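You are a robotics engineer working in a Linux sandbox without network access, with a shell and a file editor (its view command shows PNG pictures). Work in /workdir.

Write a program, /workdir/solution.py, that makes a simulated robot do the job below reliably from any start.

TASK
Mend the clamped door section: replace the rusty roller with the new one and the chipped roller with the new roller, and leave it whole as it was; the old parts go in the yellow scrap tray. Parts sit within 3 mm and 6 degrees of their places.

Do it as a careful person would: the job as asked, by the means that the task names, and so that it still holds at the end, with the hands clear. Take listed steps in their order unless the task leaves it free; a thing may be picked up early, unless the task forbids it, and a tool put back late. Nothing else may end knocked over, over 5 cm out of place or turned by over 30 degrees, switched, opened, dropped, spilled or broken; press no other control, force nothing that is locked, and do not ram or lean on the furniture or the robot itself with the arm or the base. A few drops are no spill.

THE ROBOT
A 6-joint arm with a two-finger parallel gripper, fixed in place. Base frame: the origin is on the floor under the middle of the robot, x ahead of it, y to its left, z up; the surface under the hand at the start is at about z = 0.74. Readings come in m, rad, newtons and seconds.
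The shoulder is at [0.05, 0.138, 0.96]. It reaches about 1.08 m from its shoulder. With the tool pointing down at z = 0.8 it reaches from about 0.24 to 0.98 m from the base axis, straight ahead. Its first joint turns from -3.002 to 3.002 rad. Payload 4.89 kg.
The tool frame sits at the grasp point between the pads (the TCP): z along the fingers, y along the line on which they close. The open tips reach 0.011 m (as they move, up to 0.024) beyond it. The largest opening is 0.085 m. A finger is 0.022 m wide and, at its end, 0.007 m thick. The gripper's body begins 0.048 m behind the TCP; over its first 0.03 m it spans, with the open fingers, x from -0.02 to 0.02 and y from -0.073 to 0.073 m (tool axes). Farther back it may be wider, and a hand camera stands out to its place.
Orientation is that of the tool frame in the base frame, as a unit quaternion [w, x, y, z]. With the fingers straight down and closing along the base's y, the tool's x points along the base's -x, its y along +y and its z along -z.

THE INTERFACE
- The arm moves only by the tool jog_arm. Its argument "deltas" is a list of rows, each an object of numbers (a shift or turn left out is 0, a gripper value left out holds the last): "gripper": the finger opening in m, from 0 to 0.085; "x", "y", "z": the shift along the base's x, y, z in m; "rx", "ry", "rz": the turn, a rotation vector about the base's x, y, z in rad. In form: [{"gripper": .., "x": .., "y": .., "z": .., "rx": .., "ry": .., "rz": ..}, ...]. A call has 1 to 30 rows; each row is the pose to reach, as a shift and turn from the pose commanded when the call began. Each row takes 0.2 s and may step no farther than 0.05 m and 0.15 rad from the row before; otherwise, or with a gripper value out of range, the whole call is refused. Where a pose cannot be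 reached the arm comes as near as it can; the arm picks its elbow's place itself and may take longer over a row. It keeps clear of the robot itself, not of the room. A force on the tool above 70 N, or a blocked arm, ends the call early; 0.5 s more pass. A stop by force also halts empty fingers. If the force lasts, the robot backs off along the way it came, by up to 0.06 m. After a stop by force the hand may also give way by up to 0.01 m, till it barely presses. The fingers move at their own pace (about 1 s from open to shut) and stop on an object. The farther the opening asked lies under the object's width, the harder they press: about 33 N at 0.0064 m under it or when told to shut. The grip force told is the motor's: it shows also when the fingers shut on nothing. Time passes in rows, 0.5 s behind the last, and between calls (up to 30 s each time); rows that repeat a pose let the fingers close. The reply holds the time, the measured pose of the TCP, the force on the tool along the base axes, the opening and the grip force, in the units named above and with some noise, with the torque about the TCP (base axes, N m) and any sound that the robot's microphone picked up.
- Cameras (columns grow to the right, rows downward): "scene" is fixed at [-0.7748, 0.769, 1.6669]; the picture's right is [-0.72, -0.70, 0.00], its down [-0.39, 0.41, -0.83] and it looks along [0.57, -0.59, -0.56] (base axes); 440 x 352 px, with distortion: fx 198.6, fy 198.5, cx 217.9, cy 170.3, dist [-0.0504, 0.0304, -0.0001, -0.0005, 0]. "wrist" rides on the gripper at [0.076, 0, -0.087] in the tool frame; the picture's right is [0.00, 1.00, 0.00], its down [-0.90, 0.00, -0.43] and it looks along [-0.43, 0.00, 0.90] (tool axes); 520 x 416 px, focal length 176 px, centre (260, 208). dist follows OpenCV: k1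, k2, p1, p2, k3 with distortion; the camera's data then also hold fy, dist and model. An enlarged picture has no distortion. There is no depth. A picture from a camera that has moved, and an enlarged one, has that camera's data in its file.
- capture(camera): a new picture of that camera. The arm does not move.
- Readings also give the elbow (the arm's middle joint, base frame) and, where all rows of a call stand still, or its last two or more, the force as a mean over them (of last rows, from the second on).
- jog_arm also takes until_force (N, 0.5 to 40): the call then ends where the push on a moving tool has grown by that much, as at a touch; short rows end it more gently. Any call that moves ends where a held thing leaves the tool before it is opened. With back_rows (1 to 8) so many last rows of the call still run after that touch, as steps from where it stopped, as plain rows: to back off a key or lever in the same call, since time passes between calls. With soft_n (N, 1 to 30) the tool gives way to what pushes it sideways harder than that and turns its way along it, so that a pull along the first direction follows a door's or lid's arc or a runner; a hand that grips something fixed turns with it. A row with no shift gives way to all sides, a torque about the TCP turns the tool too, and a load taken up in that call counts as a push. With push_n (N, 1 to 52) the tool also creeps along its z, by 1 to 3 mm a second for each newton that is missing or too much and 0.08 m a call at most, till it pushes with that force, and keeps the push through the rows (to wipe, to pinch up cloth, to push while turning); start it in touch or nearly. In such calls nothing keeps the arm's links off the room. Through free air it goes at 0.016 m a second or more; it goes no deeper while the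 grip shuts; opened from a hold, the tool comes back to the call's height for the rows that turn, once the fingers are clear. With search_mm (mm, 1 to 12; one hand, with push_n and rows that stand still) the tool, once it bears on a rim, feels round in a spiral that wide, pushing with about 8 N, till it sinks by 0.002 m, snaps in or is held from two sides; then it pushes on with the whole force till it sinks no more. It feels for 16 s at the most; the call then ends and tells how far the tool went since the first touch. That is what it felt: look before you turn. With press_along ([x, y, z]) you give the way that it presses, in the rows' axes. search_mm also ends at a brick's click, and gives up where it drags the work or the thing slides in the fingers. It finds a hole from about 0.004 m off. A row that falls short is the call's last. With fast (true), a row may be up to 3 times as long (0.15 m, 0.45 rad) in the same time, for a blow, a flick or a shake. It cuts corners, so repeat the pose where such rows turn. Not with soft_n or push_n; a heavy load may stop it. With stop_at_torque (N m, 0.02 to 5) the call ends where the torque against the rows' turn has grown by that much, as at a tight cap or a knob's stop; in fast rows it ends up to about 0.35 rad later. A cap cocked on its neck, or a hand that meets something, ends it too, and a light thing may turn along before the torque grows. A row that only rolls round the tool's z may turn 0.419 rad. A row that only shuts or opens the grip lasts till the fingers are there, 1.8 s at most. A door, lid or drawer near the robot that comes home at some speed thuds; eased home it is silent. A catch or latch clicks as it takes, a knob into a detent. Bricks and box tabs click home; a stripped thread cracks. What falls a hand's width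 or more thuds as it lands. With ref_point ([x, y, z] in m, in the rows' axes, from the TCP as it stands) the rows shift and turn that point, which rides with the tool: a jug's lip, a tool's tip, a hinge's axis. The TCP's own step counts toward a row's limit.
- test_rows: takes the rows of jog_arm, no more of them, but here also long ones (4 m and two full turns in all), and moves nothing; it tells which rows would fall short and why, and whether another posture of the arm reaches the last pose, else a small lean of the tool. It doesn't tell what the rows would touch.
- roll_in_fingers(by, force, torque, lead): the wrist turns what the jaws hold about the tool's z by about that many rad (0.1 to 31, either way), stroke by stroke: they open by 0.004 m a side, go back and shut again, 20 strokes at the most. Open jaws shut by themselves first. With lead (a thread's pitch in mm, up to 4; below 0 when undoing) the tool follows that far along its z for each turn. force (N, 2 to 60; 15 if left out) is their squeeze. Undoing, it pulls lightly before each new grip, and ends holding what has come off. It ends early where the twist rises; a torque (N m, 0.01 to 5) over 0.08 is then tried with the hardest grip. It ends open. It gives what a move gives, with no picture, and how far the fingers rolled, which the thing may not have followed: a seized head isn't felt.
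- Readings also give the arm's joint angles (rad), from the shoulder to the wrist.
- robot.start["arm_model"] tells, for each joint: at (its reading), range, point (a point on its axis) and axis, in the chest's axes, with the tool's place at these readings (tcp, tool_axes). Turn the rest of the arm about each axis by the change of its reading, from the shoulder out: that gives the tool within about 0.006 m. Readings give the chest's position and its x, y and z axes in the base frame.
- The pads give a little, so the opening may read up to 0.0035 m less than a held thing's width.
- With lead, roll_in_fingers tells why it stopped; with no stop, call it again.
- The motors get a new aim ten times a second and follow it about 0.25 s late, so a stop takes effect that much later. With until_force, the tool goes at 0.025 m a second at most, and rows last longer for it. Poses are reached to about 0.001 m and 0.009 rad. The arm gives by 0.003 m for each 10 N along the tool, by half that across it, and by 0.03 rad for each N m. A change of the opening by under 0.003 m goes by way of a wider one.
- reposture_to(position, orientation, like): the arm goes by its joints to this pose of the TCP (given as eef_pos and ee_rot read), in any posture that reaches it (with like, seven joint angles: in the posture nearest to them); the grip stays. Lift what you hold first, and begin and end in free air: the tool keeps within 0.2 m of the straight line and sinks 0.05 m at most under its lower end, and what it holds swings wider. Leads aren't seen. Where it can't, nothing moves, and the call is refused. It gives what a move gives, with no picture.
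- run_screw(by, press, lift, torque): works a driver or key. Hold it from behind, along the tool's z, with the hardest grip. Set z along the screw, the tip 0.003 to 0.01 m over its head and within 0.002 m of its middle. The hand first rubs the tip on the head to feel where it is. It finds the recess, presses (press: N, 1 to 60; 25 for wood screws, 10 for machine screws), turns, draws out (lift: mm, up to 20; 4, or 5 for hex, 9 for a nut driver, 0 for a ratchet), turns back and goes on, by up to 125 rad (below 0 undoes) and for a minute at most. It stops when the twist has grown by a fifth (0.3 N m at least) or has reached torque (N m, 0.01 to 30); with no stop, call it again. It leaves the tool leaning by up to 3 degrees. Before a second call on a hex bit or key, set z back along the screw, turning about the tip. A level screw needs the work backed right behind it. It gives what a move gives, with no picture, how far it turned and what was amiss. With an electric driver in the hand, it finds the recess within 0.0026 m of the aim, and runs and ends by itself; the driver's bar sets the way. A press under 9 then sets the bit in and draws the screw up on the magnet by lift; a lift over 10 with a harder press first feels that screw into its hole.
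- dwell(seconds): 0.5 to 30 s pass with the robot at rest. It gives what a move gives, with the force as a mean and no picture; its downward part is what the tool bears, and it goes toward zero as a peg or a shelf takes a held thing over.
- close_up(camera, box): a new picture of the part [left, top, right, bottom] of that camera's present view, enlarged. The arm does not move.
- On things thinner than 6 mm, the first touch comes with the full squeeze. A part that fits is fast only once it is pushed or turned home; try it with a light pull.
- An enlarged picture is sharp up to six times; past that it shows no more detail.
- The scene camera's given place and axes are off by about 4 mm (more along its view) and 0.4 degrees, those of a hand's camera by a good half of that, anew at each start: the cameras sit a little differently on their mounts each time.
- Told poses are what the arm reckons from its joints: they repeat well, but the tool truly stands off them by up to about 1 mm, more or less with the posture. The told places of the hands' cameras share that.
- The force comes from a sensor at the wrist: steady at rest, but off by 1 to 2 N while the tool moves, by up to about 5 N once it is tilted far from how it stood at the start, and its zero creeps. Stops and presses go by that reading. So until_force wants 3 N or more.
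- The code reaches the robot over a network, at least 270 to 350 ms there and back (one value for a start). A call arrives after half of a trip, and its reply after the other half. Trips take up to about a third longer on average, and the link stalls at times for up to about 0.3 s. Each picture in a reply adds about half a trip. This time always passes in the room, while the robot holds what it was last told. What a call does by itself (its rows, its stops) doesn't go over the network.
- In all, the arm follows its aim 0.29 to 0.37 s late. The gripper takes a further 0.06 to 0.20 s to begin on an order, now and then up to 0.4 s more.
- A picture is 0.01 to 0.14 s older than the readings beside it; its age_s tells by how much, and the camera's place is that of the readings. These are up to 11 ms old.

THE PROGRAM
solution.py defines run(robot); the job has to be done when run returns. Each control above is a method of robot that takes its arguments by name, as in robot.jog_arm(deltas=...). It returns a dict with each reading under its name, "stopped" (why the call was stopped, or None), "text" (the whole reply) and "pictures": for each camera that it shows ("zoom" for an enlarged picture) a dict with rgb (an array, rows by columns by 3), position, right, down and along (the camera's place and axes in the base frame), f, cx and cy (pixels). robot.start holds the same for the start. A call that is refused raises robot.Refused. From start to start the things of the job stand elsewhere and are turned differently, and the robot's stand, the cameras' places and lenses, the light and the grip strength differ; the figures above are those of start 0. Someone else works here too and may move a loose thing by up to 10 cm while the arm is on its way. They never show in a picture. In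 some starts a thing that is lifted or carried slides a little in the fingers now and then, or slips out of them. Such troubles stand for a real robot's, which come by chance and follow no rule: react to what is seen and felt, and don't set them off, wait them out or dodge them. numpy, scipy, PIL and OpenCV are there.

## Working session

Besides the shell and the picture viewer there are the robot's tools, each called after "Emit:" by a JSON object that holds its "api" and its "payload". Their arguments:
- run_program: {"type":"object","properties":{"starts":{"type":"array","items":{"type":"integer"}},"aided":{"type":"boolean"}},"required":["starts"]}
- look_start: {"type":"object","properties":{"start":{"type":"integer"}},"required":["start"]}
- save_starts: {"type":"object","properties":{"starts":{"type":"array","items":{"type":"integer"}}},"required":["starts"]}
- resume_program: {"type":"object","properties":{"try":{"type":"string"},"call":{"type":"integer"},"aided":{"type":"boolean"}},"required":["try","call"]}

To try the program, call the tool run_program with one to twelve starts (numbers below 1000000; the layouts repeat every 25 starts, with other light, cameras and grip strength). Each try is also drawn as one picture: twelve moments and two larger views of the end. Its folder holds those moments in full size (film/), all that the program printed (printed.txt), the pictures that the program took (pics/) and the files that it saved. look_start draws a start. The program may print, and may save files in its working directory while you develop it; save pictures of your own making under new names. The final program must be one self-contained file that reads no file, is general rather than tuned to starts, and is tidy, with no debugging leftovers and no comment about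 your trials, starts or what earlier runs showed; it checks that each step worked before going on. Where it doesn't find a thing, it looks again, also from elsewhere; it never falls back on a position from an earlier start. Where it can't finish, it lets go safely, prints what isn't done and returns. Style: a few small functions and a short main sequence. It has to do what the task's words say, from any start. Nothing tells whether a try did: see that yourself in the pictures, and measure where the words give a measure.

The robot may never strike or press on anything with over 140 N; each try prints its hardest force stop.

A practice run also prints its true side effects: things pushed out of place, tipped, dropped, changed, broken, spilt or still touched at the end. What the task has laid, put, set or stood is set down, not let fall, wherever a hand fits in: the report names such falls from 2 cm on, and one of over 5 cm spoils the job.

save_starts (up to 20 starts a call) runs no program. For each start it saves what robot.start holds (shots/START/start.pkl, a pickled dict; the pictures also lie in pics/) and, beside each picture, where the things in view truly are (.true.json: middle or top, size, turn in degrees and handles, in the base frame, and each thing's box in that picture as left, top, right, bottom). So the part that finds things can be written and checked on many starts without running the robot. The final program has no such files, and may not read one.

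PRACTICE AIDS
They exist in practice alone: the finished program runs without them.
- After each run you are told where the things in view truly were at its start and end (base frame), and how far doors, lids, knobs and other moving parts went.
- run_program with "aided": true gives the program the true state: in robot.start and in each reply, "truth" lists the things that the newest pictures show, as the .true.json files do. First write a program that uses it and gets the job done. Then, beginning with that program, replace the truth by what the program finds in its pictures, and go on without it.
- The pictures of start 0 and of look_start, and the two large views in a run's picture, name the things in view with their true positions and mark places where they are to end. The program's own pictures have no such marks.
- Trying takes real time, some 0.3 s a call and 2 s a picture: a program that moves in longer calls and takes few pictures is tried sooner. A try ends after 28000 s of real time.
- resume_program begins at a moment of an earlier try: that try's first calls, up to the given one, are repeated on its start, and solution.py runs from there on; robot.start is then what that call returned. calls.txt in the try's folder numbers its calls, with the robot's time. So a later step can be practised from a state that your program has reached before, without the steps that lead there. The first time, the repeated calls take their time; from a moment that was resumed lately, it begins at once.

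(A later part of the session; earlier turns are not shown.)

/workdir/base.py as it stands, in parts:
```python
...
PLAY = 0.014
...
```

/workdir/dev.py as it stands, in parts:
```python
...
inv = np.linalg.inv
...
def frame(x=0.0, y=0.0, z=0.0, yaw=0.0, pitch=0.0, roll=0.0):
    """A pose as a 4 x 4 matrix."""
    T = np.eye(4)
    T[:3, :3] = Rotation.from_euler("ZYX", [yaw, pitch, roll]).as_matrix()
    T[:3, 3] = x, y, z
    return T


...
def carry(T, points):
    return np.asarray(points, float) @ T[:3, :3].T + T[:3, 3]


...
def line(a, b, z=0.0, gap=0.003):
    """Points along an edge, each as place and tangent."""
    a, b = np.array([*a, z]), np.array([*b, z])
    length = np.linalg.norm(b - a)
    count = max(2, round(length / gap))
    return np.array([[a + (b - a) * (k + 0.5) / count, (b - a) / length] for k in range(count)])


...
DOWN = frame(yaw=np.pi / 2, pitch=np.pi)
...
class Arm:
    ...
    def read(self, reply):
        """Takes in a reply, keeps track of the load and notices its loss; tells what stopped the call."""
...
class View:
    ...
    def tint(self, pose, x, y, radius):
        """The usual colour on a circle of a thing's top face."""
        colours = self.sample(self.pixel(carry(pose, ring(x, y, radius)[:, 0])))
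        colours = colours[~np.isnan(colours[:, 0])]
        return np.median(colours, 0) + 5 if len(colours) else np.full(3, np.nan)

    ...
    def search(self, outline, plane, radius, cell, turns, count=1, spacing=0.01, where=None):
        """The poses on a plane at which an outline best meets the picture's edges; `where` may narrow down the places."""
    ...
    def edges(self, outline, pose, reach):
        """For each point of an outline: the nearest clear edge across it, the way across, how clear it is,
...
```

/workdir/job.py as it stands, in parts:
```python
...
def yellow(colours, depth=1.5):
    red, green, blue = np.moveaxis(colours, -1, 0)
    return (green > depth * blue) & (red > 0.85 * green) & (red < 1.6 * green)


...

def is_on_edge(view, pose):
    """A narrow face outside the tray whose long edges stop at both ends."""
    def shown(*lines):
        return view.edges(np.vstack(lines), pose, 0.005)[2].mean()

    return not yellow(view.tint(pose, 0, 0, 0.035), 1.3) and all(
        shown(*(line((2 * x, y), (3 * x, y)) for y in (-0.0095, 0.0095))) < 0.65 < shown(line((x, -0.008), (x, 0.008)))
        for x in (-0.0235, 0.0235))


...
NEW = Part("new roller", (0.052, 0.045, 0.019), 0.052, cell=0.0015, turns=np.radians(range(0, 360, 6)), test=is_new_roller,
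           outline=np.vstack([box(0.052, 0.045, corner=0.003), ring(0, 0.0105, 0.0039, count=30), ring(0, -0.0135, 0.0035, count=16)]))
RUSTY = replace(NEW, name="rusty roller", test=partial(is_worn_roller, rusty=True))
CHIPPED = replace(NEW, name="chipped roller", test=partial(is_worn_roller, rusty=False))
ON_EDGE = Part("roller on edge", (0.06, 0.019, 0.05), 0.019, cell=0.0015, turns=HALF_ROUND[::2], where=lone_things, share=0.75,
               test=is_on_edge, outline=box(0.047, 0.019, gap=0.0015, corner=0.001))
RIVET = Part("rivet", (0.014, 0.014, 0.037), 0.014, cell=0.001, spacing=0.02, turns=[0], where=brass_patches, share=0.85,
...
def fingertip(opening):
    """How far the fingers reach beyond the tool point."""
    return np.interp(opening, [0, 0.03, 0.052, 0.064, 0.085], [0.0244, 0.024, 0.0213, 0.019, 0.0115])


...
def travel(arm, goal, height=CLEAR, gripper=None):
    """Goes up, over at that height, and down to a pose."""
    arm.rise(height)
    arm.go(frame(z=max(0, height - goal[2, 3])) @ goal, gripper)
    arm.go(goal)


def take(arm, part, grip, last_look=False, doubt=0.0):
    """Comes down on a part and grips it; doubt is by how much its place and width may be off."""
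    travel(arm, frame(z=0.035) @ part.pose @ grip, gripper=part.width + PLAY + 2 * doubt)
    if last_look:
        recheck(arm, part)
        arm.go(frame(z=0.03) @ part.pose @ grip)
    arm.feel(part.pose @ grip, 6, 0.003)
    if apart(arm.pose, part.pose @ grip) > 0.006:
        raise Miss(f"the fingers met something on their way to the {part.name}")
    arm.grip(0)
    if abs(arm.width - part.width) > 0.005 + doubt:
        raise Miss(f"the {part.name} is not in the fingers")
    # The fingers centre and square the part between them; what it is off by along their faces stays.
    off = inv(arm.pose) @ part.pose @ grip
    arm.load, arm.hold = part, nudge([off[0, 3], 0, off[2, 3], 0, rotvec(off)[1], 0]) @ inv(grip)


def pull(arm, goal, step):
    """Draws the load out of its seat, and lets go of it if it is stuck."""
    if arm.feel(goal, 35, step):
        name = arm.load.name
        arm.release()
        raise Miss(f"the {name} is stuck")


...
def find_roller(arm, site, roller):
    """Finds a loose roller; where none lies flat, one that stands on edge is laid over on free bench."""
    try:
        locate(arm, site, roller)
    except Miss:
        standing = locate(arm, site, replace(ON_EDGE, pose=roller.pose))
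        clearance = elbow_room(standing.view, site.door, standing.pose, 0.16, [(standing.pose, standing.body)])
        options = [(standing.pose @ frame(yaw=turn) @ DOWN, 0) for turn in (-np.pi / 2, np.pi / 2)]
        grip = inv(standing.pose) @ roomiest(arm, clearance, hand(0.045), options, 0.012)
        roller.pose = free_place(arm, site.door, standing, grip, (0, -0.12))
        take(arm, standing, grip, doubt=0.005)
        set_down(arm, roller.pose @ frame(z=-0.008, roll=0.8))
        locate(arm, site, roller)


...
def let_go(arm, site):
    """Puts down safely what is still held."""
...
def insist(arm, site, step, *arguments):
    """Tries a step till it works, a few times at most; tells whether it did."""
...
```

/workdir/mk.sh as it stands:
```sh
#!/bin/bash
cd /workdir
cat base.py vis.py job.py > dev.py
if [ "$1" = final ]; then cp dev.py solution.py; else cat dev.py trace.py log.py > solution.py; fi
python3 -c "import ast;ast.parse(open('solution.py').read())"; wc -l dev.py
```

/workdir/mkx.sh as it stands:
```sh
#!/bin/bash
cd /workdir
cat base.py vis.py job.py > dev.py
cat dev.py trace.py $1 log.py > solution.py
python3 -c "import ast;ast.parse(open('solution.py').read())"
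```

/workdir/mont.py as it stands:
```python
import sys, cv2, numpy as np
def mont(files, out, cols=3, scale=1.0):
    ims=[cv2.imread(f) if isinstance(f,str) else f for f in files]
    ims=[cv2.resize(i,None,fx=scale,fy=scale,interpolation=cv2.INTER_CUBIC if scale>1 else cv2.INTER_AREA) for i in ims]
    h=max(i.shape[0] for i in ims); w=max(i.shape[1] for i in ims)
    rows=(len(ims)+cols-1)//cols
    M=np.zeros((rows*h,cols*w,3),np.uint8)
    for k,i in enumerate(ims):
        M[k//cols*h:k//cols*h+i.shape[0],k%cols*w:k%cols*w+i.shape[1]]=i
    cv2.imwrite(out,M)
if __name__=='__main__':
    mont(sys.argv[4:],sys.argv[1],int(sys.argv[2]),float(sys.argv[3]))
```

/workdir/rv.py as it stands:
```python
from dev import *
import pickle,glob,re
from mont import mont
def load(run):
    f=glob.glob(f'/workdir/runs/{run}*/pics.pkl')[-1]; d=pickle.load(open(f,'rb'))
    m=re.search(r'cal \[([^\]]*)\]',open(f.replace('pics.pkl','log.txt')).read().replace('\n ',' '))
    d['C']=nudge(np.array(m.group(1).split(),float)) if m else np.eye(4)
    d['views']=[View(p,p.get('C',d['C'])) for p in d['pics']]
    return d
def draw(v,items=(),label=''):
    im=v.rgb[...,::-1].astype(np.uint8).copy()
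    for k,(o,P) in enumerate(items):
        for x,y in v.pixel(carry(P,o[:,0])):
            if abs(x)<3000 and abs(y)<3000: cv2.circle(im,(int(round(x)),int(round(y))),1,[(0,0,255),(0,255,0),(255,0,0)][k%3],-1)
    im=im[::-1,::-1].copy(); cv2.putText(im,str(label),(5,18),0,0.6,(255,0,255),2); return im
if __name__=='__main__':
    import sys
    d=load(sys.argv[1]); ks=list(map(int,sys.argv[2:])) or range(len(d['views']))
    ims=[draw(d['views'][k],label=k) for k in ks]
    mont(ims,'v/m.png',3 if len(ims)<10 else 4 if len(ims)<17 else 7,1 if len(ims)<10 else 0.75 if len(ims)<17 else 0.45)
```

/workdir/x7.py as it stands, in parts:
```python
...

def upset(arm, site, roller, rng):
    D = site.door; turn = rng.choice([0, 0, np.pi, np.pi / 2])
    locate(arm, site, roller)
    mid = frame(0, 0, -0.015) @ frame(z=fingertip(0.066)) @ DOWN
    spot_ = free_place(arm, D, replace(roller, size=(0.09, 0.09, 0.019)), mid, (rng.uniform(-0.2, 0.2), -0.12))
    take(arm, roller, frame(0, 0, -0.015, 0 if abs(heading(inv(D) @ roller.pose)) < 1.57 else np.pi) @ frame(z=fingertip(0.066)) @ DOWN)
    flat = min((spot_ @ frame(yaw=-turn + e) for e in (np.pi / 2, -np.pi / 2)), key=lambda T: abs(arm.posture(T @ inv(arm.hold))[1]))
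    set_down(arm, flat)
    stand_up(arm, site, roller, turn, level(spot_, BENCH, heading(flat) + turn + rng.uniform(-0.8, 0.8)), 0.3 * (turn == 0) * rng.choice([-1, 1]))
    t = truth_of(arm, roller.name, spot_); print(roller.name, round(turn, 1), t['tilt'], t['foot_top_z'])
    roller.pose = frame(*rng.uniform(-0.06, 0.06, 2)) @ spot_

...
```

```bash
cd /workdir && for s in 175 176 177; do echo == $s; grep -n "< locate\|^ *! \|> take \|> scrap\|> find_roller\|passed its limit" runs/036_start$s/log.txt | grep -v "tray(\|! scrap\|! take_loose\|! insert" | cut -c1-150 | tail -n $([ $s = 175 ] && echo 6 || echo 20); done; grep -B12 -m1 "passed its limit" runs/036_start177/log.txt | grep -v best_fit | cut -c1-140
```

```text
== 175
228:    > take rivet(-0.3026 -0.0600 0.7810 y-0.2) rel[0.     0.     0.0155]lean0
249:    > take rivet(0.1650 0.0000 0.8030 y-0.0) rel[0.     0.     0.0155]lean0
266:> take chipped roller(0.1650 -0.0105 0.7870 y-0.0) rel[ 0.     -0.0235  0.0045]lean0
299:< locate chipped roller(0.1799 -0.1100 0.7590 y-0.4)
304:> take chipped roller(0.1799 -0.1100 0.7590 y-0.4) rel[0.     0.     0.0033]lean0
309:! take Miss('the chipped roller is not in the fingers')
== 176
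683:    > find_roller chipped roller(-0.1315 0.2389 0.7590 y170.8)
693:      < locate chipped roller(-0.1346 0.2523 0.7590 y166.4)
694:    ! loose_grip Miss('the place is out of reach')
698:> scrap_roller
714:    > find_roller chipped roller(-0.1346 0.2523 0.7590 y166.4)
724:      < locate chipped roller(-0.1319 0.2554 0.7590 y175.9)
731:    > take chipped roller(-0.1319 0.2554 0.7590 y175.9) rel[0.     0.0303 0.0067]lean34
736:    ! take Miss('the chipped roller is not where it was')
741:> scrap_roller
758:    > find_roller chipped roller(-0.1319 0.2554 0.7590 y175.9)
768:      < locate chipped roller(-0.1320 0.2575 0.7590 y169.6)
769:    ! loose_grip Miss('the place is out of reach')
773:> scrap_roller
789:    > find_roller chipped roller(-0.1320 0.2575 0.7590 y169.6)
799:      < locate chipped roller(-0.1320 0.2569 0.7590 y167.6)
800:    ! loose_grip Miss('the place is out of reach')
804:> scrap_roller
820:    > find_roller chipped roller(-0.1320 0.2569 0.7590 y167.6)
830:      < locate chipped roller(-0.1318 0.2574 0.7590 y163.9)
831:    ! loose_grip Miss('the place is out of reach')
== 177
252:      < locate new roller(-0.1807 -0.1096 0.7590 y-0.2)
253:    > take new roller(-0.1807 -0.1096 0.7590 y-0.2) rel[ 0.     -0.0235  0.0045]lean0
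279:    > take rivet(-0.3031 -0.0606 0.7810 y-0.2) rel[0.     0.     0.0155]lean0
300:    > take rivet(0.1650 -0.0000 0.8030 y-0.0) rel[0.     0.     0.0155]lean0
317:> take chipped roller(0.1650 -0.0105 0.7870 y-0.0) rel[ 0.     -0.0235  0.0045]lean0
350:< locate chipped roller(0.1488 -0.1291 0.7590 y-0.4)
355:> take chipped roller(0.1488 -0.1291 0.7590 y-0.4) rel[0.     0.     0.0033]lean0
370:> take chipped roller(-0.0596 -0.1092 0.7591 y-90.1) rel[-0.     -0.0096  0.0026]lean52
387:> scrap_roller
402:    > find_roller chipped roller(-0.0530 -0.0594 0.7590 y-0.0)
508:      < locate chipped roller(-0.4627 0.0213 0.7590 y15.3)
516:    > take chipped roller(-0.4627 0.0213 0.7590 y15.3) rel[ 0.0054 -0.005   0.0058]lean17
521:    ! take Miss('the chipped roller is not where it was')
526:> scrap_roller
544:    > find_roller chipped roller(-0.4627 0.0213 0.7590 y15.3)
755:      ! locate Miss('no chipped roller was found')
819:      < locate roller on edge(0.0836 0.0499 0.7900 y-90.0)
824:      > take roller on edge(0.0836 0.0499 0.7900 y-90.0) rel[-0.  0.  0.]lean0
831:      ! set_down Miss('stopped in row 4: the force on the tool passed its limit at 70 N (the readings are from after the stop); the commanded pose
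832:    ! find_roller Miss('stopped in row 4: the force on the tool passed its limit at 70 N (the readings are from after the stop); the commanded pos
      < locate roller on edge(0.0836 0.0499 0.7900 y-90.0)
      > free_place (-0.0000 0.0000 0.7920 y-0.0) roller on edge(0.0836 0.0499 0.7900 y-90.0) rel[-0.  0.  0.]lean0 [0 -0.1200]
        #320 t715 jog 8 (-0.0002 -0.1799 1.0693 y0.1) lean0 F(0.4 0.2 0.0) w0.0805  
        #321 pic91
      < free_place (-0.2400 -0.1500 0.7900 y-0.0)
      > take roller on edge(0.0836 0.0499 0.7900 y-90.0) rel[-0.  0.  0.]lean0
        #322 t719 jog 10 (0.0831 0.0500 0.8523 y0.2) lean0 F(0.3 0.0 -0.2) w0.0430  
        #323 t720 jog 2 (0.0837 0.0501 0.8252 y0.1) lean0 F(0.3 0.0 -0.2) w0.0430  
        #324 t724 jog 13 until_force=6 (0.0836 0.0499 0.7904 y0.1) lean0 F(0.4 -0.1 0.2) w0.0430  
        #325 t726 jog 3 (0.0806 0.0500 0.7907 y0.1) lean0 F(-7.3 -1.4 2.9) w0.0252  
      > set_down (-0.2400 -0.1500 0.7820 y-0.0)
        #326 t728 jog 5 (0.0805 0.0492 0.7954 y0.1) lean1 F(3.6 6.9 -4.3) w0.0255 stopped in row 4: the force on the tool passed i 
      ! set_down Miss('stopped in row 4: the force on the tool passed its limit at 70 N (the readings are from after the stop); the commande
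```

```bash
cd /workdir && sed -n '402,404p' runs/036_start177/log.txt | cut -c1-120; awk 'NR>=755 && NR<=819' runs/036_start177/log.txt | grep "pic\|jog" | cut -c1-110 | head -14; awk 'NR>=495 && NR<=508' runs/036_start177/log.txt | cut -c1-110;  awk 'NR>=683 && NR<=693' runs/036_start176/log.txt | cut -c1-110
grep -h -B8 "< locate \(rusty\|chipped\)" runs/03[3-6]*/log.txt | python3 -c "
import sys,re
buf=[]
for l in sys.stdin:
    m=re.search(r'best_fit \[\((\S+) (\S+) \S+ y\S+\) (\S+)\]',l)
    if m: buf.append(tuple(map(float,m.groups())))
    m=re.search(r'locate (\w+) roller\((\S+) (\S+)',l)
    if m:
        x,y=float(m.group(2)),float(m.group(3)); print(m.group(1)[0],(round(x,2),round(y,2)),[b[2] for b in buf if abs(b[0]-x)+abs(b[1]-y)<1e-3][-1:],end='; '); buf=[]
"
```

```text
    > find_roller chipped roller(-0.0530 -0.0594 0.7590 y-0.0)
      > locate chipped roller(-0.0530 -0.0594 0.7590 y-0.0)
        #211 t474 jog 11 (-0.0527 -0.0592 1.0402 y-0.3) lean0 F(0.4 0.1 -0.4) w0.0851  
        #303 t681 jog 22 (-0.3474 0.0142 1.0401 y0.4) lean5 F(0.6 -0.4 -0.7) w0.0805  
        #304 t683 jog 4 (-0.4626 0.0208 1.0397 y0.2) lean0 F(0.4 0.3 -0.2) w0.0805  
        #305 pic83
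        #306 t687 jog 9 (-0.1493 0.0004 1.0403 y-0.3) lean0 F(0.3 0.0 -0.3) w0.0805  
        #307 pic84
        #308 t690 jog 3 (-0.0883 0.0355 1.0397 y-0.2) lean0 F(-0.2 -0.2 0.0) w0.0805  
        #309 pic85
        #310 t694 jog 8 (-0.3308 0.0946 1.0404 y-0.1) lean6 F(0.5 -0.5 -0.2) w0.0805  
        #311 pic86
        #312 t698 jog 5 (-0.2039 0.1237 1.0403 y-0.1) lean6 F(-0.2 -0.1 -0.7) w0.0805  
        #313 pic87
        #314 t702 jog 10 (-0.3298 -0.1798 1.0398 y-0.0) lean0 F(0.2 0.4 -0.2) w0.0805  
        #315 pic88
        #316 t707 jog 12 (0.0004 0.0951 1.0403 y0.2) lean6 F(0.1 0.0 -0.6) w0.0805  
        < best_fit [(-0.4661 0.0206 0.7590 y14.4) 0.5788]
        < best_fit [(-0.1955 -0.0006 0.7590 y0.3) 0.4752]
        < best_fit [(-0.5195 0.0031 0.7590 y3.5) 0.4849]
        < best_fit [(-0.1127 0.0630 0.7590 y179.3) 0.6037]
        < best_fit [(-0.5511 0.0991 0.7590 y156.4) 0.4418]
        #235 t522 jog 5 (-0.4662 0.0207 1.0405 y-0.0) lean0 F(0.5 0.1 -0.2) w0.0851  
        #236 pic53
        < best_fit [(-0.4627 0.0213 0.7590 y15.3) 0.5569]
        < best_fit [(-0.5445 -0.0597 0.7590 y179.4) 0.5653]
        < best_fit [(-0.3537 -0.0602 0.7590 y-91.0) 0.5776]
        < best_fit [(-0.6035 -0.0597 0.7590 y179.8) 0.6367]
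        < best_fit [(-0.5038 -0.0599 0.7590 y-0.2) 0.4804]
        < best_fit [(-0.6363 -0.0525 0.7590 y77.9) 0.4952]
      < locate chipped roller(-0.4627 0.0213 0.7590 y15.3)
    > find_roller chipped roller(-0.1315 0.2389 0.7590 y170.8)
      > locate chipped roller(-0.1315 0.2389 0.7590 y170.8)
        #329 t727 jog 13 (-0.1312 0.1201 1.0397 y-0.2) lean23 F(0.4 0.7 -0.6) w0.0803  
        #330 pic69
        < best_fit [(-0.1346 0.2523 0.7590 y166.4) 0.6911]
        < best_fit [(-0.3046 0.3386 0.7590 y96.2) 0.7285]
        < best_fit [(-0.1123 0.3728 0.7590 y82.6) 0.6869]
        < best_fit [(0.0151 0.2352 0.7590 y63.9) 0.6392]
        < best_fit [(-0.2281 0.2843 0.7590 y8.4) 0.6030]
        < best_fit [(-0.2412 0.3383 0.7590 y-166.7) 0.4899]
      < locate chipped roller(-0.1346 0.2523 0.7590 y166.4)
r (-0.18, -0.11) [0.9708]; r (-0.09, -0.14) [0.9606]; r (-0.02, -0.12) [0.9544]; c (0.18, -0.11) [0.9425]; c (-0.08, -0.14) [0.9105]; c (-0.04, -0.13) [0.938]; r (0.34, 0.06) [0.9405]; r (-0.09, -0.13) [0.9602]; c (0.18, -0.11) [0.9469]; r (-0.22, -0.1) [0.9274]; c (0.18, -0.11) [0.9287]; c (-0.13, 0.24) [0.639]; c (-0.13, 0.25) [0.6911]; c (-0.13, 0.26) [0.6392]; c (-0.13, 0.26) [0.6955]; c (-0.13, 0.26) [0.6634]; c (-0.13, 0.26) [0.6449]; c (0.15, -0.13) [0.921]; c (-0.46, 0.02) [0.5569]; 
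```

```bash
cd /workdir && python3 - <<'E'
s=open('job.py').read()
s=s.replace('''RUSTY = replace(NEW, name="rusty roller", test=partial(is_worn_roller, rusty=True))
CHIPPED = replace(NEW, name="chipped roller", test=partial(is_worn_roller, rusty=False))
''','''RUSTY = replace(NEW, name="rusty roller", share=0.78, test=partial(is_worn_roller, rusty=True))
CHIPPED = replace(RUSTY, name="chipped roller", test=partial(is_worn_roller, rusty=False))
''')
s=s.replace('''def is_on_edge(view, pose):
    """A narrow face outside the tray whose long edges stop at both ends."""
    def shown(*lines):
        return view.edges(np.vstack(lines), pose, 0.005)[2].mean()

    return not yellow(view.tint(pose, 0, 0, 0.035), 1.3) and all(
        shown(*(line((2 * x, y), (3 * x, y)) for y in (-0.0095, 0.0095))) < 0.65 < shown(line((x, -0.008), (x, 0.008)))
        for x in (-0.0235, 0.0235))
''','''def is_on_edge(view, pose, door):
    """A narrow face, off the door, its clamps and the tray, whose long edges stop at both ends."""
    def shown(*lines):
        return view.edges(np.vstack(lines), pose, 0.005)[2].mean()

    along, across, _ = carry(inv(door), pose[:3, 3])
    return not (abs(along) < 0.24 and -0.03 < across < 0.09) and not yellow(view.tint(pose, 0, 0, 0.035), 1.3) and all(
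        shown(*(line((2 * x, y), (3 * x, y)) for y in (-0.0095, 0.0095))) < 0.65 < shown(line((x, -0.008), (x, 0.008)))
        for x in (-0.0235, 0.0235))
''')
s=s.replace('''               test=is_on_edge, outline=box''','''               outline=box''')
s=s.replace('''replace(ON_EDGE, pose=roller.pose))''','''replace(ON_EDGE, pose=roller.pose, test=partial(is_on_edge, door=site.door)))''')
s=s.replace('''        take(arm, standing, grip, doubt=0.005)
''','''        take(arm, standing, grip, doubt=0.005)
        pull(arm, frame(z=0.01) @ arm.aim, 0.002)
''')
open('job.py','w').write(s)
s=open('x7.py').read()
s=s.replace("@ frame(z=fingertip(0.066)) @ DOWN)\n    flat","@ frame(z=fingertip(0.066)) @ DOWN, last_look=True)\n    flat")
s=s.replace('''def upset(arm, site, roller, rng):
''','''def upset(arm, site, roller, rng):
    insist(arm, site, upset1, roller, rng)

def upset1(arm, site, roller, rng):
    let_go(arm, site)
''')
open('x7.py','w').write(s)
E
./mkx.sh x7.py
```

```text
(no output)
```

Emit:
{"api": "run_program", "payload": {"starts": [175,176,177], "aided": true}}

```text
start 175: the program ran to its end; ended at 1043 s after 484 calls; force stops 0; side effects: none; picture: runs/037_start175/film.png
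truly, at the start (base frame, m): new roller middle [0.463, 0.593, 0.749], turned -2.0 degrees; new roller middle [0.496, 0.736, 0.749], turned 108.0 degrees; cover strip middle [0.675, 0.506, 0.799], turned -45.0 degrees; rusty roller middle [0.551, 0.615, 0.777], turned -45.0 degrees; chipped roller middle [0.785, 0.381, 0.777], turned -45.0 degrees; yellow scrap tray top [0.966, 0.304, 0.744], turned -31.0 degrees; new roller wheel middle [0.463, 0.58, 0.749], turned to 0.0 degrees (shut 0.0, open 360.0); rusty roller wheel middle [0.542, 0.605, 0.777], turned to 0.0 degrees (shut 0.0, open 360.0); chipped roller wheel middle [0.775, 0.372, 0.777], turned to 0.0 degrees (shut 0.0, open 360.0)
truly, at the end (base frame, m): new roller middle [0.785, 0.382, 0.777], turned -45.0 degrees; new roller middle [0.551, 0.615, 0.777], turned -45.0 degrees; push rivet middle [0.559, 0.622, 0.784], turned -44.0 degrees; push rivet middle [0.792, 0.389, 0.784], turned -45.0 degrees; cover strip middle [0.513, 0.343, 0.747], turned -45.0 degrees; rusty roller middle [0.982, 0.331, 0.753], turned -31.0 degrees; chipped roller middle [0.949, 0.277, 0.753], turned 149.0 degrees; yellow scrap tray top [0.966, 0.304, 0.744], turned -31.0 degrees; new roller wheel middle [0.775, 0.372, 0.777], turned to 40.2 degrees (shut 0.0, open 360.0); chipped roller wheel middle [0.942, 0.265, 0.753], turned to 4.6 degrees (shut 0.0, open 360.0); rusty roller wheel middle [0.975, 0.319, 0.753], turned to 0.0 degrees (shut 0.0, open 360.0); yellow scrap tray middle [0.966, 0.304, 0.755], turned -31.0 degrees; leaflet middle [0.744, 0.737, 0.875], turned -46.0 degrees; new roller wheel middle [0.542, 0.606, 0.777], turned to 15.8 degrees (shut 0.0, open 360.0)
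truly, parts that move: new roller wheel turns from 0 (shut) to 360 (open) degrees: 0 at the start, 0 to 40.2 on the way, 40.2 at the end; rusty roller wheel turns from 0 (shut) to 360 (open) degrees: 0 at the start, 0 to 0 on the way, 0 at the end; chipped roller wheel turns from 0 (shut) to 360 (open) degrees: 0 at the start, 0 to 4.9 on the way, 4.6 at the end; new roller wheel turns from 0 (shut) to 360 (open) degrees: 0 at the start, 0 to 0.1 on the way, 0.1 at the end; new roller wheel turns from 0 (shut) to 360 (open) degrees: 0 at the start, 0 to 0 on the way, 0 at the end; new roller wheel turns from 0 (shut) to 360 (open) degrees: -0.8 at the start, -0.8 to -0.7 on the way, -0.7 at the end; new roller wheel turns from 0 (shut) to 360 (open) degrees: -0.7 at the start, -0.7 to -0.7 on the way, -0.7 at the end; new roller wheel turns from 0 (shut) to 360 (open) degrees: 15.8 at the start, 15.8 to 15.8 on the way, 15.8 at the end
Miss: the new roller is not where it was
chipped roller 1.6 90 [0.74, 0.792]
new roller 0.0 90 [0.74, 0.801]
ok

start 176: the program ran to its end; ended at 1202 s after 552 calls; force stops 1, the hardest at 70 N; side effects: none; picture: runs/037_start176/film.png
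truly, at the start (base frame, m): new roller middle [0.464, 0.772, 0.749], turned 149.0 degrees; new roller middle [0.564, 0.753, 0.749], turned -135.0 degrees; cover strip middle [0.64, 0.541, 0.799], turned -45.0 degrees; rusty roller middle [0.516, 0.65, 0.777], turned -45.0 degrees; chipped roller middle [0.749, 0.417, 0.777], turned -45.0 degrees; yellow scrap tray top [0.944, 0.396, 0.744], turned -50.0 degrees
truly, at the end (base frame, m): new roller middle [0.75, 0.417, 0.777], turned 135.0 degrees; new roller middle [0.516, 0.65, 0.777], turned -45.0 degrees; push rivet middle [0.523, 0.658, 0.784], turned -44.0 degrees; push rivet middle [0.467, 0.642, 0.746], turned 26.0 degrees; cover strip middle [0.476, 0.377, 0.747], turned -45.0 degrees; rusty roller middle [0.969, 0.416, 0.753], turned -51.0 degrees; chipped roller middle [0.92, 0.376, 0.753], turned 130.0 degrees; yellow scrap tray top [0.944, 0.396, 0.744], turned -50.0 degrees; new roller wheel middle [0.507, 0.641, 0.777], turned to -6.3 degrees (shut 0.0, open 360.0); end block middle [0.326, 0.885, 0.752], turned -42.0 degrees; leaflet middle [0.817, 0.766, 0.875], turned -51.0 degrees; new roller wheel middle [0.74, 0.407, 0.777], turned to 52.8 degrees (shut 0.0, open 360.0); grease tub middle [0.516, 0.997, 0.775], turned -33.0 degrees
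truly, parts that move: chipped roller wheel turns from 0 (shut) to 360 (open) degrees: 0 at the start, -0.1 to 0 on the way, -0.1 at the end; rusty roller wheel turns from 0 (shut) to 360 (open) degrees: 0 at the start, 0 to 0 on the way, -0 at the end; new roller wheel turns from 0 (shut) to 360 (open) degrees: 0 at the start, 0 to 0 on the way, 0 at the end; new roller wheel turns from 0 (shut) to 360 (open) degrees: 0 at the start, 0 to 0 on the way, -0 at the end; new roller wheel turns from 0 (shut) to 360 (open) degrees: 0 at the start, -6.4 to 71.3 on the way, -6.3 at the end; new roller wheel turns from 0 (shut) to 360 (open) degrees: -0.2 at the start, -0.2 to -0.2 on the way, -0.2 at the end; new roller wheel turns from 0 (shut) to 360 (open) degrees: -0.4 at the start, -0.4 to -0.4 on the way, -0.4 at the end; new roller wheel turns from 0 (shut) to 360 (open) degrees: -6.3 at the start, -6.4 to -6.3 on the way, -6.3 at the end
Miss: the new roller slipped out of the fingers
chipped roller 3.1 90 [0.74, 0.785]
Miss: the new roller slipped out of the fingers
new roller 0.0 90 [0.74, 0.801]
Miss: the roller on edge slipped out of the fingers
Miss: the rivet slipped out of the fingers
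Miss: stopped in row 3: the force on the tool passed its limit at 70 N (the readings are from after the stop); the commanded pose is now the measured one
Miss: the fingers met something on their way to the fallen rivet
Miss: the fingers met something on their way to the fallen rivet
Miss: the fingers met something on their way to the fallen rivet
Miss: the fingers met something on their way to the fallen rivet
ok

start 177: the program ran to its end; ended at 1109 s after 495 calls; force stops 0; side effects: none; picture: runs/037_start177/film.png
truly, at the start (base frame, m): new roller middle [0.708, 0.649, 0.749], turned 87.0 degrees; new roller middle [0.555, 0.708, 0.749], turned -154.0 degrees; cover strip middle [0.711, 0.4, 0.799], turned -45.0 degrees; rusty roller middle [0.587, 0.509, 0.777], turned -45.0 degrees; chipped roller middle [0.82, 0.275, 0.777], turned -45.0 degrees; yellow scrap tray top [0.905, 0.134, 0.744], turned -73.0 degrees; rusty roller wheel middle [0.577, 0.499, 0.777], turned to 0.0 degrees (shut 0.0, open 360.0)
truly, at the end (base frame, m): new roller middle [0.82, 0.276, 0.777], turned 135.0 degrees; new roller middle [0.587, 0.509, 0.777], turned -45.0 degrees; push rivet middle [0.594, 0.516, 0.784], turned -46.0 degrees; push rivet middle [0.827, 0.283, 0.784], turned -45.0 degrees; cover strip middle [0.549, 0.238, 0.747], turned -45.0 degrees; rusty roller middle [0.936, 0.144, 0.753], turned -73.0 degrees; chipped roller middle [0.877, 0.127, 0.753], turned 107.0 degrees; yellow scrap tray top [0.905, 0.134, 0.744], turned -73.0 degrees; new roller wheel middle [0.81, 0.266, 0.777], turned to 28.5 degrees (shut 0.0, open 360.0); chipped roller wheel middle [0.864, 0.123, 0.753], turned to 4.8 degrees (shut 0.0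, open 360.0); rusty roller wheel middle [0.923, 0.14, 0.753], turned to 0.0 degrees (shut 0.0, open 360.0); yellow scrap tray middle [0.905, 0.134, 0.755], turned -73.0 degrees; new roller wheel middle [0.577, 0.5, 0.777], turned to 30.7 degrees (shut 0.0, open 360.0); leaflet middle [0.943, 0.635, 0.875], turned -46.0 degrees
truly, parts that move: rusty roller wheel turns from 0 (shut) to 360 (open) degrees: 0 at the start, 0 to 0 on the way, 0 at the end; chipped roller wheel turns from 0 (shut) to 360 (open) degrees: 0 at the start, 0 to 5.4 on the way, 4.8 at the end; new roller wheel turns from 0 (shut) to 360 (open) degrees: 0 at the start, 0 to 30.7 on the way, 30.7 at the end; new roller wheel turns from 0 (shut) to 360 (open) degrees: 0 at the start, 0 to 0 on the way, 0 at the end; new roller wheel turns from 0 (shut) to 360 (open) degrees: 0 at the start, 0 to 0.2 on the way, 0.2 at the end; new roller wheel turns from 0 (shut) to 360 (open) degrees: 30.7 at the start, 30.7 to 30.7 on the way, 30.7 at the end; new roller wheel turns from 0 (shut) to 360 (open) degrees: 0.2 at the start, 0.2 to 0.2 on the way, 0.2 at the end; new roller wheel turns from 0 (shut) to 360 (open) degrees: 9.6 at the start, 9.6 to 9.6 on the way, 9.6 at the end
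chipped roller 1.6 90 [0.74, 0.792]
Miss: the chipped roller slipped out of the fingers
Miss: the new roller slipped out of the fingers
new roller 1.6 90 [0.74, 0.792]
ok
```

```bash
cd /workdir && awk '/rivet slipped/{f=1} f' runs/037_start176/log.txt | grep -v "best_fit" | cut -c1-150 | sed -n '3,48p'; python3 - <<'E'
import pickle,numpy as np
for r in ('037_start177',):
    d=pickle.load(open(f'runs/{r}/pics.pkl','rb'))
    print([(i,t['tilt']) for i,p in enumerate(d['pics']) for t in p['truth'] or [] if t['name']=='new roller' and 0.795<p['T'][2,3]<0.80 and np.linalg.norm(np.array(t['centre'])-p['T'][:3,3])<0.07])
E
```

```text
#477 t1053 jog 3 (-0.1277 -0.0371 0.8675 y-0.6) lean0 F(-0.3 -0.0 -0.3) w0.0140  
> refit_rivet
  > let_go
  > find_rivet
    #478 t1054 jog 2 (-0.1276 -0.0375 0.8921 y-0.6) lean0 F(-1.1 0.5 -0.4) w0.0140  
    #479 t1056 jog 6 (-0.3042 -0.0606 0.8811 y-0.6) lean0 F(-1.1 -0.1 -0.6) w0.0140  
    #480 pic117
    #481 t1058 jog 2 (-0.3040 -0.0609 0.8918 y-0.0) lean0 F(-0.6 -0.2 0.1) w0.0140  
    #482 t1062 jog 13 (0.1646 0.0001 0.9033 y-0.0) lean0 F(-0.8 -0.2 0.1) w0.0140  
    #483 pic118
    > take_fallen_rivet rivet(-0.1265 -0.0375 0.8511 y-0.6)
      > locate fallen rivet(-0.1265 -0.0375 0.8511 y-0.6) rivet
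        #484 t1065 jog 10 (-0.1274 -0.0372 1.0399 y-0.0) lean0 F(-0.5 0.5 -0.1) w0.0140  
        #485 pic119
        #486 t1068 jog 3 (-0.1810 -0.0510 1.0397 y-0.0) lean0 F(-0.4 0.2 -0.8) w0.0140  
        #487 pic120
      < locate fallen rivet(-0.1810 -0.0463 0.7478 y0.5)
      > free_place (0.0000 0.0000 0.7920 y-0.0) fallen rivet(-0.1810 -0.0463 0.7478 y0.5) rel[0.     0.     0.0188]lean0 [0 -0.1400] [0 3.1416]
        #488 t1072 jog 7 (-0.0001 -0.1801 1.0275 y0.1) lean0 F(-0.3 1.0 0.6) w0.0140  
        #489 pic121
      < free_place (0.2400 -0.1500 0.7478 y0.0)
      > take fallen rivet(-0.1810 -0.0463 0.7478 y0.5) rel[0.     0.     0.0188]lean0
        #490 t1077 jog 14 (-0.1810 -0.0459 0.8518 y90.4) lean0 F(-0.4 0.1 0.1) w0.0279  
        #491 t1079 jog 3 (-0.1808 -0.0461 0.8104 y90.4) lean0 F(-0.4 -0.6 1.4) w0.0279 stopped in row 3: the force on the tool passed i 
      ! take Miss('stopped in row 3: the force on the tool passed its limit at 70 N (the readings are from after the stop); the commanded pose is now 
    ! take_fallen_rivet Miss('stopped in row 3: the force on the tool passed its limit at 70 N (the readings are from after the stop); the commanded p
  ! find_rivet Miss('stopped in row 3: the force on the tool passed its limit at 70 N (the readings are from after the stop); the commanded pose is no
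! refit_rivet Miss('stopped in row 3: the force on the tool passed its limit at 70 N (the readings are from after the stop); the commanded pose is now
#492 t1081 jog 3 (-0.1807 -0.0464 0.8092 y90.4) lean0 F(-0.6 -1.8 -1.0) w0.0416  
#493 t1082 jog 3 (-0.1807 -0.0458 0.8517 y90.4) lean0 F(-1.0 0.3 0.1) w0.0420  
> refit_rivet
  > let_go
  > find_rivet
    #494 t1084 jog 3 (-0.1805 -0.0458 0.8914 y90.4) lean0 F(-1.7 0.1 -0.4) w0.0420  
    #495 t1088 jog 16 (-0.3032 -0.0606 0.8808 y-0.2) lean0 F(-0.4 0.2 -0.2) w0.0420  
    #496 pic122
    #497 t1090 jog 2 (-0.3040 -0.0605 0.8916 y-0.2) lean0 F(-0.9 0.4 -0.1) w0.0420  
    #498 t1093 jog 13 (0.1653 0.0006 0.9029 y-0.2) lean0 F(-1.1 -0.4 -0.4) w0.0420  
    #499 pic123
    > take_fallen_rivet rivet(-0.1810 -0.0463 0.7478 y0.5)
      > locate fallen rivet(-0.1810 -0.0463 0.7478 y0.5) rivet
        #500 t1097 jog 11 (-0.1810 -0.0466 1.0396 y-0.2) lean0 F(-0.6 0.5 -0.5) w0.0420  
        #501 pic124
      < locate fallen rivet(-0.1805 -0.0495 0.7478 y-2.0)
      > free_place (0.0000 0.0000 0.7920 y-0.0) fallen rivet(-0.1805 -0.0495 0.7478 y-2.0) rel[-0.      0.      0.0188]lean0 [0 -0.1400] [0 3.1416]
        #502 t1101 jog 7 (0.0002 -0.1797 1.0284 y-0.2) lean0 F(-0.7 0.6 -0.6) w0.0420  
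[(19, 0), (22, 0), (74, 0), (77, 0), (82, 0), (86, 0), (112, 180), (115, 180)]
```

```bash
cd /workdir && python3 - <<'E'
import rv,numpy as np
from mont import mont
a=rv.load('037_start177'); b=rv.load('037_start176')
ims=[rv.draw(a['views'][k],label=k) for k in (22,115)]
import cv2
im=rv.draw(b['views'][124],label=124); h,w=im.shape[:2]
ims.append(cv2.resize(im[h//2-20:h//2+110,w//2-80:w//2+82],(520,416),interpolation=cv2.INTER_CUBIC))
mont(ims,'v/m.png',3,1)
E
awk '/rivet slipped/{f=1} f' runs/037_start176/log.txt | grep  "take fallen\|until_force\|< locate" | cut -c1-150 | tail -12
```

```text
      < locate fallen rivet(-0.1805 -0.0495 0.7478 y-2.0)
      > take fallen rivet(-0.1805 -0.0495 0.7478 y-2.0) rel[-0.      0.      0.0188]lean0
        #506 t1109 jog 13 until_force=6 (-0.1802 -0.0460 0.8087 y88.0) lean2 F(-0.8 -0.9 3.4) w0.0283 stopped in row 3: the force on the tool changed 
      < locate fallen rivet(-0.1802 -0.0499 0.7478 y-7.2)
      > take fallen rivet(-0.1802 -0.0499 0.7478 y-7.2) rel[-0.      0.      0.0188]lean0
        #521 t1139 jog 13 until_force=6 (-0.1795 -0.0463 0.8087 y83.1) lean1 F(-0.2 -0.9 2.9) w0.0289 stopped in row 3: the force on the tool changed 
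      < locate fallen rivet(-0.1812 -0.0462 0.7478 y0.5)
      > take fallen rivet(-0.1812 -0.0462 0.7478 y0.5) rel[0.     0.     0.0188]lean0
        #536 t1169 jog 13 until_force=6 (-0.1809 -0.0422 0.8089 y90.4) lean2 F(-0.4 -1.5 3.1) w0.0279 stopped in row 3: the force on the tool changed 
      < locate fallen rivet(-0.1805 -0.0505 0.7478 y5.8)
      > take fallen rivet(-0.1805 -0.0505 0.7478 y5.8) rel[0.     0.     0.0188]lean0
        #551 t1199 jog 13 until_force=6 (-0.1808 -0.0470 0.8088 y-84.1) lean1 F(-0.3 -1.0 2.8) w0.0283 stopped in row 3: the force on the tool changed
```

View /workdir/v/m.png

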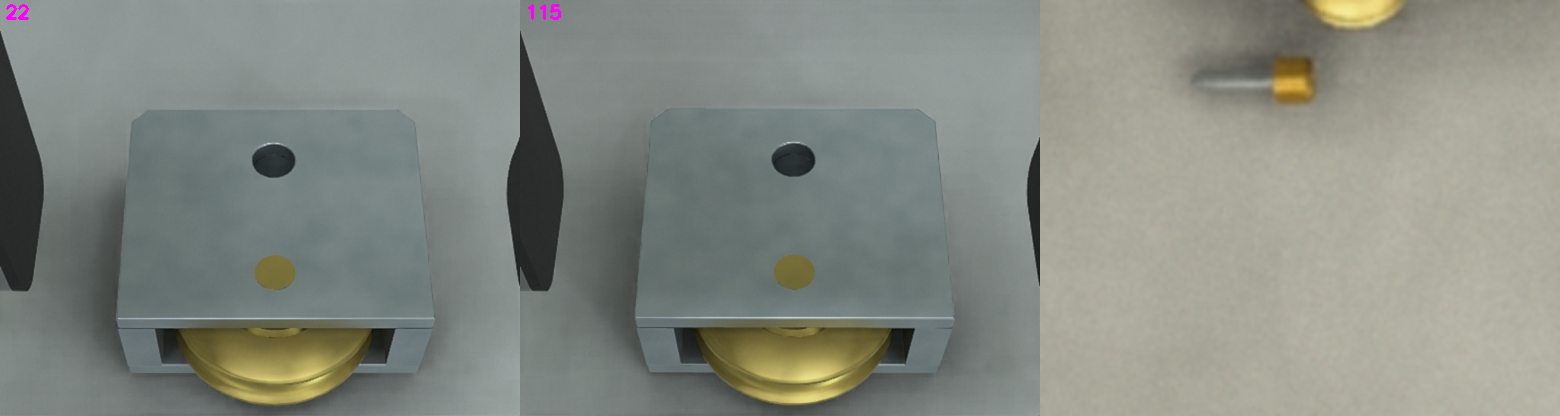

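```bash
cd /workdir && python3 - <<'E'
import glob,re,collections
rows=[]
for f in sorted(glob.glob('runs/*/log.txt')):
    L=open(f).read().splitlines(); r=f.split('/')[1]
    whole=any(l.startswith('> refit_strip') for l in L)
    takes=sum(1 for l in L if re.match(r' *> take \w',l))
    sl=[]
    for i,l in enumerate(L):
        if 'held thing left' in l or ('slipped' in l and 'slipped' not in L[i-1] and 'held thing left' not in L[i-1]):
            nm=next((re.search(r'the (.*) slipped',x).group(1) for x in L[i:i+3] if 'slipped' in x),'?'); sl.append(nm.split()[-1])
    rows.append((r,whole,takes,sl))
W=[x for x in rows if x[1]]
print('whole',len(W),'with slips',sum(bool(x[3]) for x in W),'takes',sum(x[2] for x in W))
print([(x[0][:3]+':'+x[0][9:],'W' if x[1] else '',x[2],x[3]) for x in rows if x[3]])
print(len({x[0][9:] for x in rows}))
E
```

```text
whole 50 with slips 5 takes 684
[('016:0', '', 7, ['?', '?', '?', '?']), ('016:135', '', 3, ['?', '?', '?', '?']), ('017:120', 'W', 18, ['roller', 'roller']), ('020:141', 'W', 13, ['roller']), ('020:144', 'W', 15, ['strip']), ('026:146', '', 3, ['strip']), ('027:147', 'W', 15, ['roller']), ('028:157', '', 12, ['strip', 'rivet']), ('028:159', 'W', 12, ['roller']), ('029:157', '', 8, ['rivet', 'rivet']), ('029:163', '', 10, ['strip', 'rivet', 'rivet']), ('031:163', '', 2, ['{name}']), ('032:163', '', 9, ['roller', 'roller']), ('033:169', '', 12, ['roller', '{name}']), ('034:171', '', 4, ['?']), ('034:173', '', 6, ['roller', '{name}']), ('036:176', '', 18, ['strip', 'roller']), ('037:176', '', 27, ['roller', 'roller', 'edge', 'rivet']), ('037:177', '', 23, ['roller', 'roller'])]
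68
```

```bash
cd /workdir && python3 - <<'E'
s=open('job.py').read()
s=s.replace("    travel(arm, frame(z=0.035) @ part.pose @ grip, gripper=part.width + PLAY + 2 * doubt)","    travel(arm, frame(z=0.035 if last_look else 0.055) @ part.pose @ grip, gripper=part.width + PLAY + 2 * doubt)")
open('job.py','w').write(s)
E
./mk.sh final; awk 'length>125{print FILENAME":"FNR": "length}' base.py vis.py job.py | wc -l;  awk 'length>125{print FILENAME":"FNR": "$0}' base.py vis.py job.py; python3 -m pyflakes solution.py 2>&1 | head
```

```text
1042 dev.py
15
base.py:154:             rows = [dict(zip(("x", "y", "z", "rx", "ry", "rz"), map(float, [*(T - self.aim)[:3, 3], *rotvec(T @ inv(self.aim))])))
base.py:204:         """Points the hand at a place from that high above it, leaning as far as its reach asks for; tells whether it could."""
job.py:110:            outline=np.vstack([box(0.052, 0.045, corner=0.003), ring(0, 0.0105, 0.0039, count=30), ring(0, -0.0135, 0.0035, count=16)]))
job.py:113: ON_EDGE = Part("roller on edge", (0.06, 0.019, 0.05), 0.019, cell=0.0015, turns=HALF_ROUND[::2], where=lone_things, share=0.75,
job.py:118: LYING_RIVET = replace(RIVET, name="fallen rivet", size=(0.064, 0.014, 0.0078), turns=np.radians(range(0, 360, 8)), free=(0, 1, 5),
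job.py:119:                       share=0.72, test=is_lying_rivet, outline=np.vstack([line((a, s * b), (c, s * d), z, 0.001) for s in (-1, 1) for a, b, c, d, z in (
job.py:129:     [STRIP.outline] + [line((-0.184, y + side), (0.184, y + side), gap=0.008) for y in GROOVES for side in (-0.0007, 0.0007)]))
job.py:130: DOOR = Part("door section", (0.46, 0.06, 0.052), spacing=0.46, turns=np.radians(range(-20, 21)), free=(0, 1, 2, 5), outline=np.vstack(
job.py:269:     if share < 0.7 or abs(np.linalg.norm(right - left) - 0.36) > 0.004 or not all(part.test(view, pose) for view in views.values()):
job.py:343:     options = [(level(door @ frame(x, y, 0, turn), middle[2, 3]) @ grip, 0.05 * np.hypot(x - wish[0], y - wish[1]) + 0.005 * abs(turn))
job.py:446:     """Hangs the strip from one end, lays it down on its other face as it pivots between the pads, and swaps its ends back."""
job.py:505:         clearance = elbow_room(roller.view, site.door, roller.pose, 0.16, [(roller.pose, roller.body + [(0, 0), (-0.01, 0), (0, 0)])])
job.py:519:     """Takes a rivet that stands as it is, one that lies at a slant from which it can be stood up, if need be from free bench."""
job.py:538:         options = [(lying.pose @ by_head(lean, turn), 0.005 * abs(lean)) for lean in (-0.5, 0, 0.5) for turn in (-np.pi / 2, np.pi / 2)]
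job.py:704:         steps += [(f"draw the {end.worn.name}'s rivet", park_rivet, end), (f"put the {end.worn.name} in the tray", scrap_roller, end),
python3.13: No module named pyflakes
```

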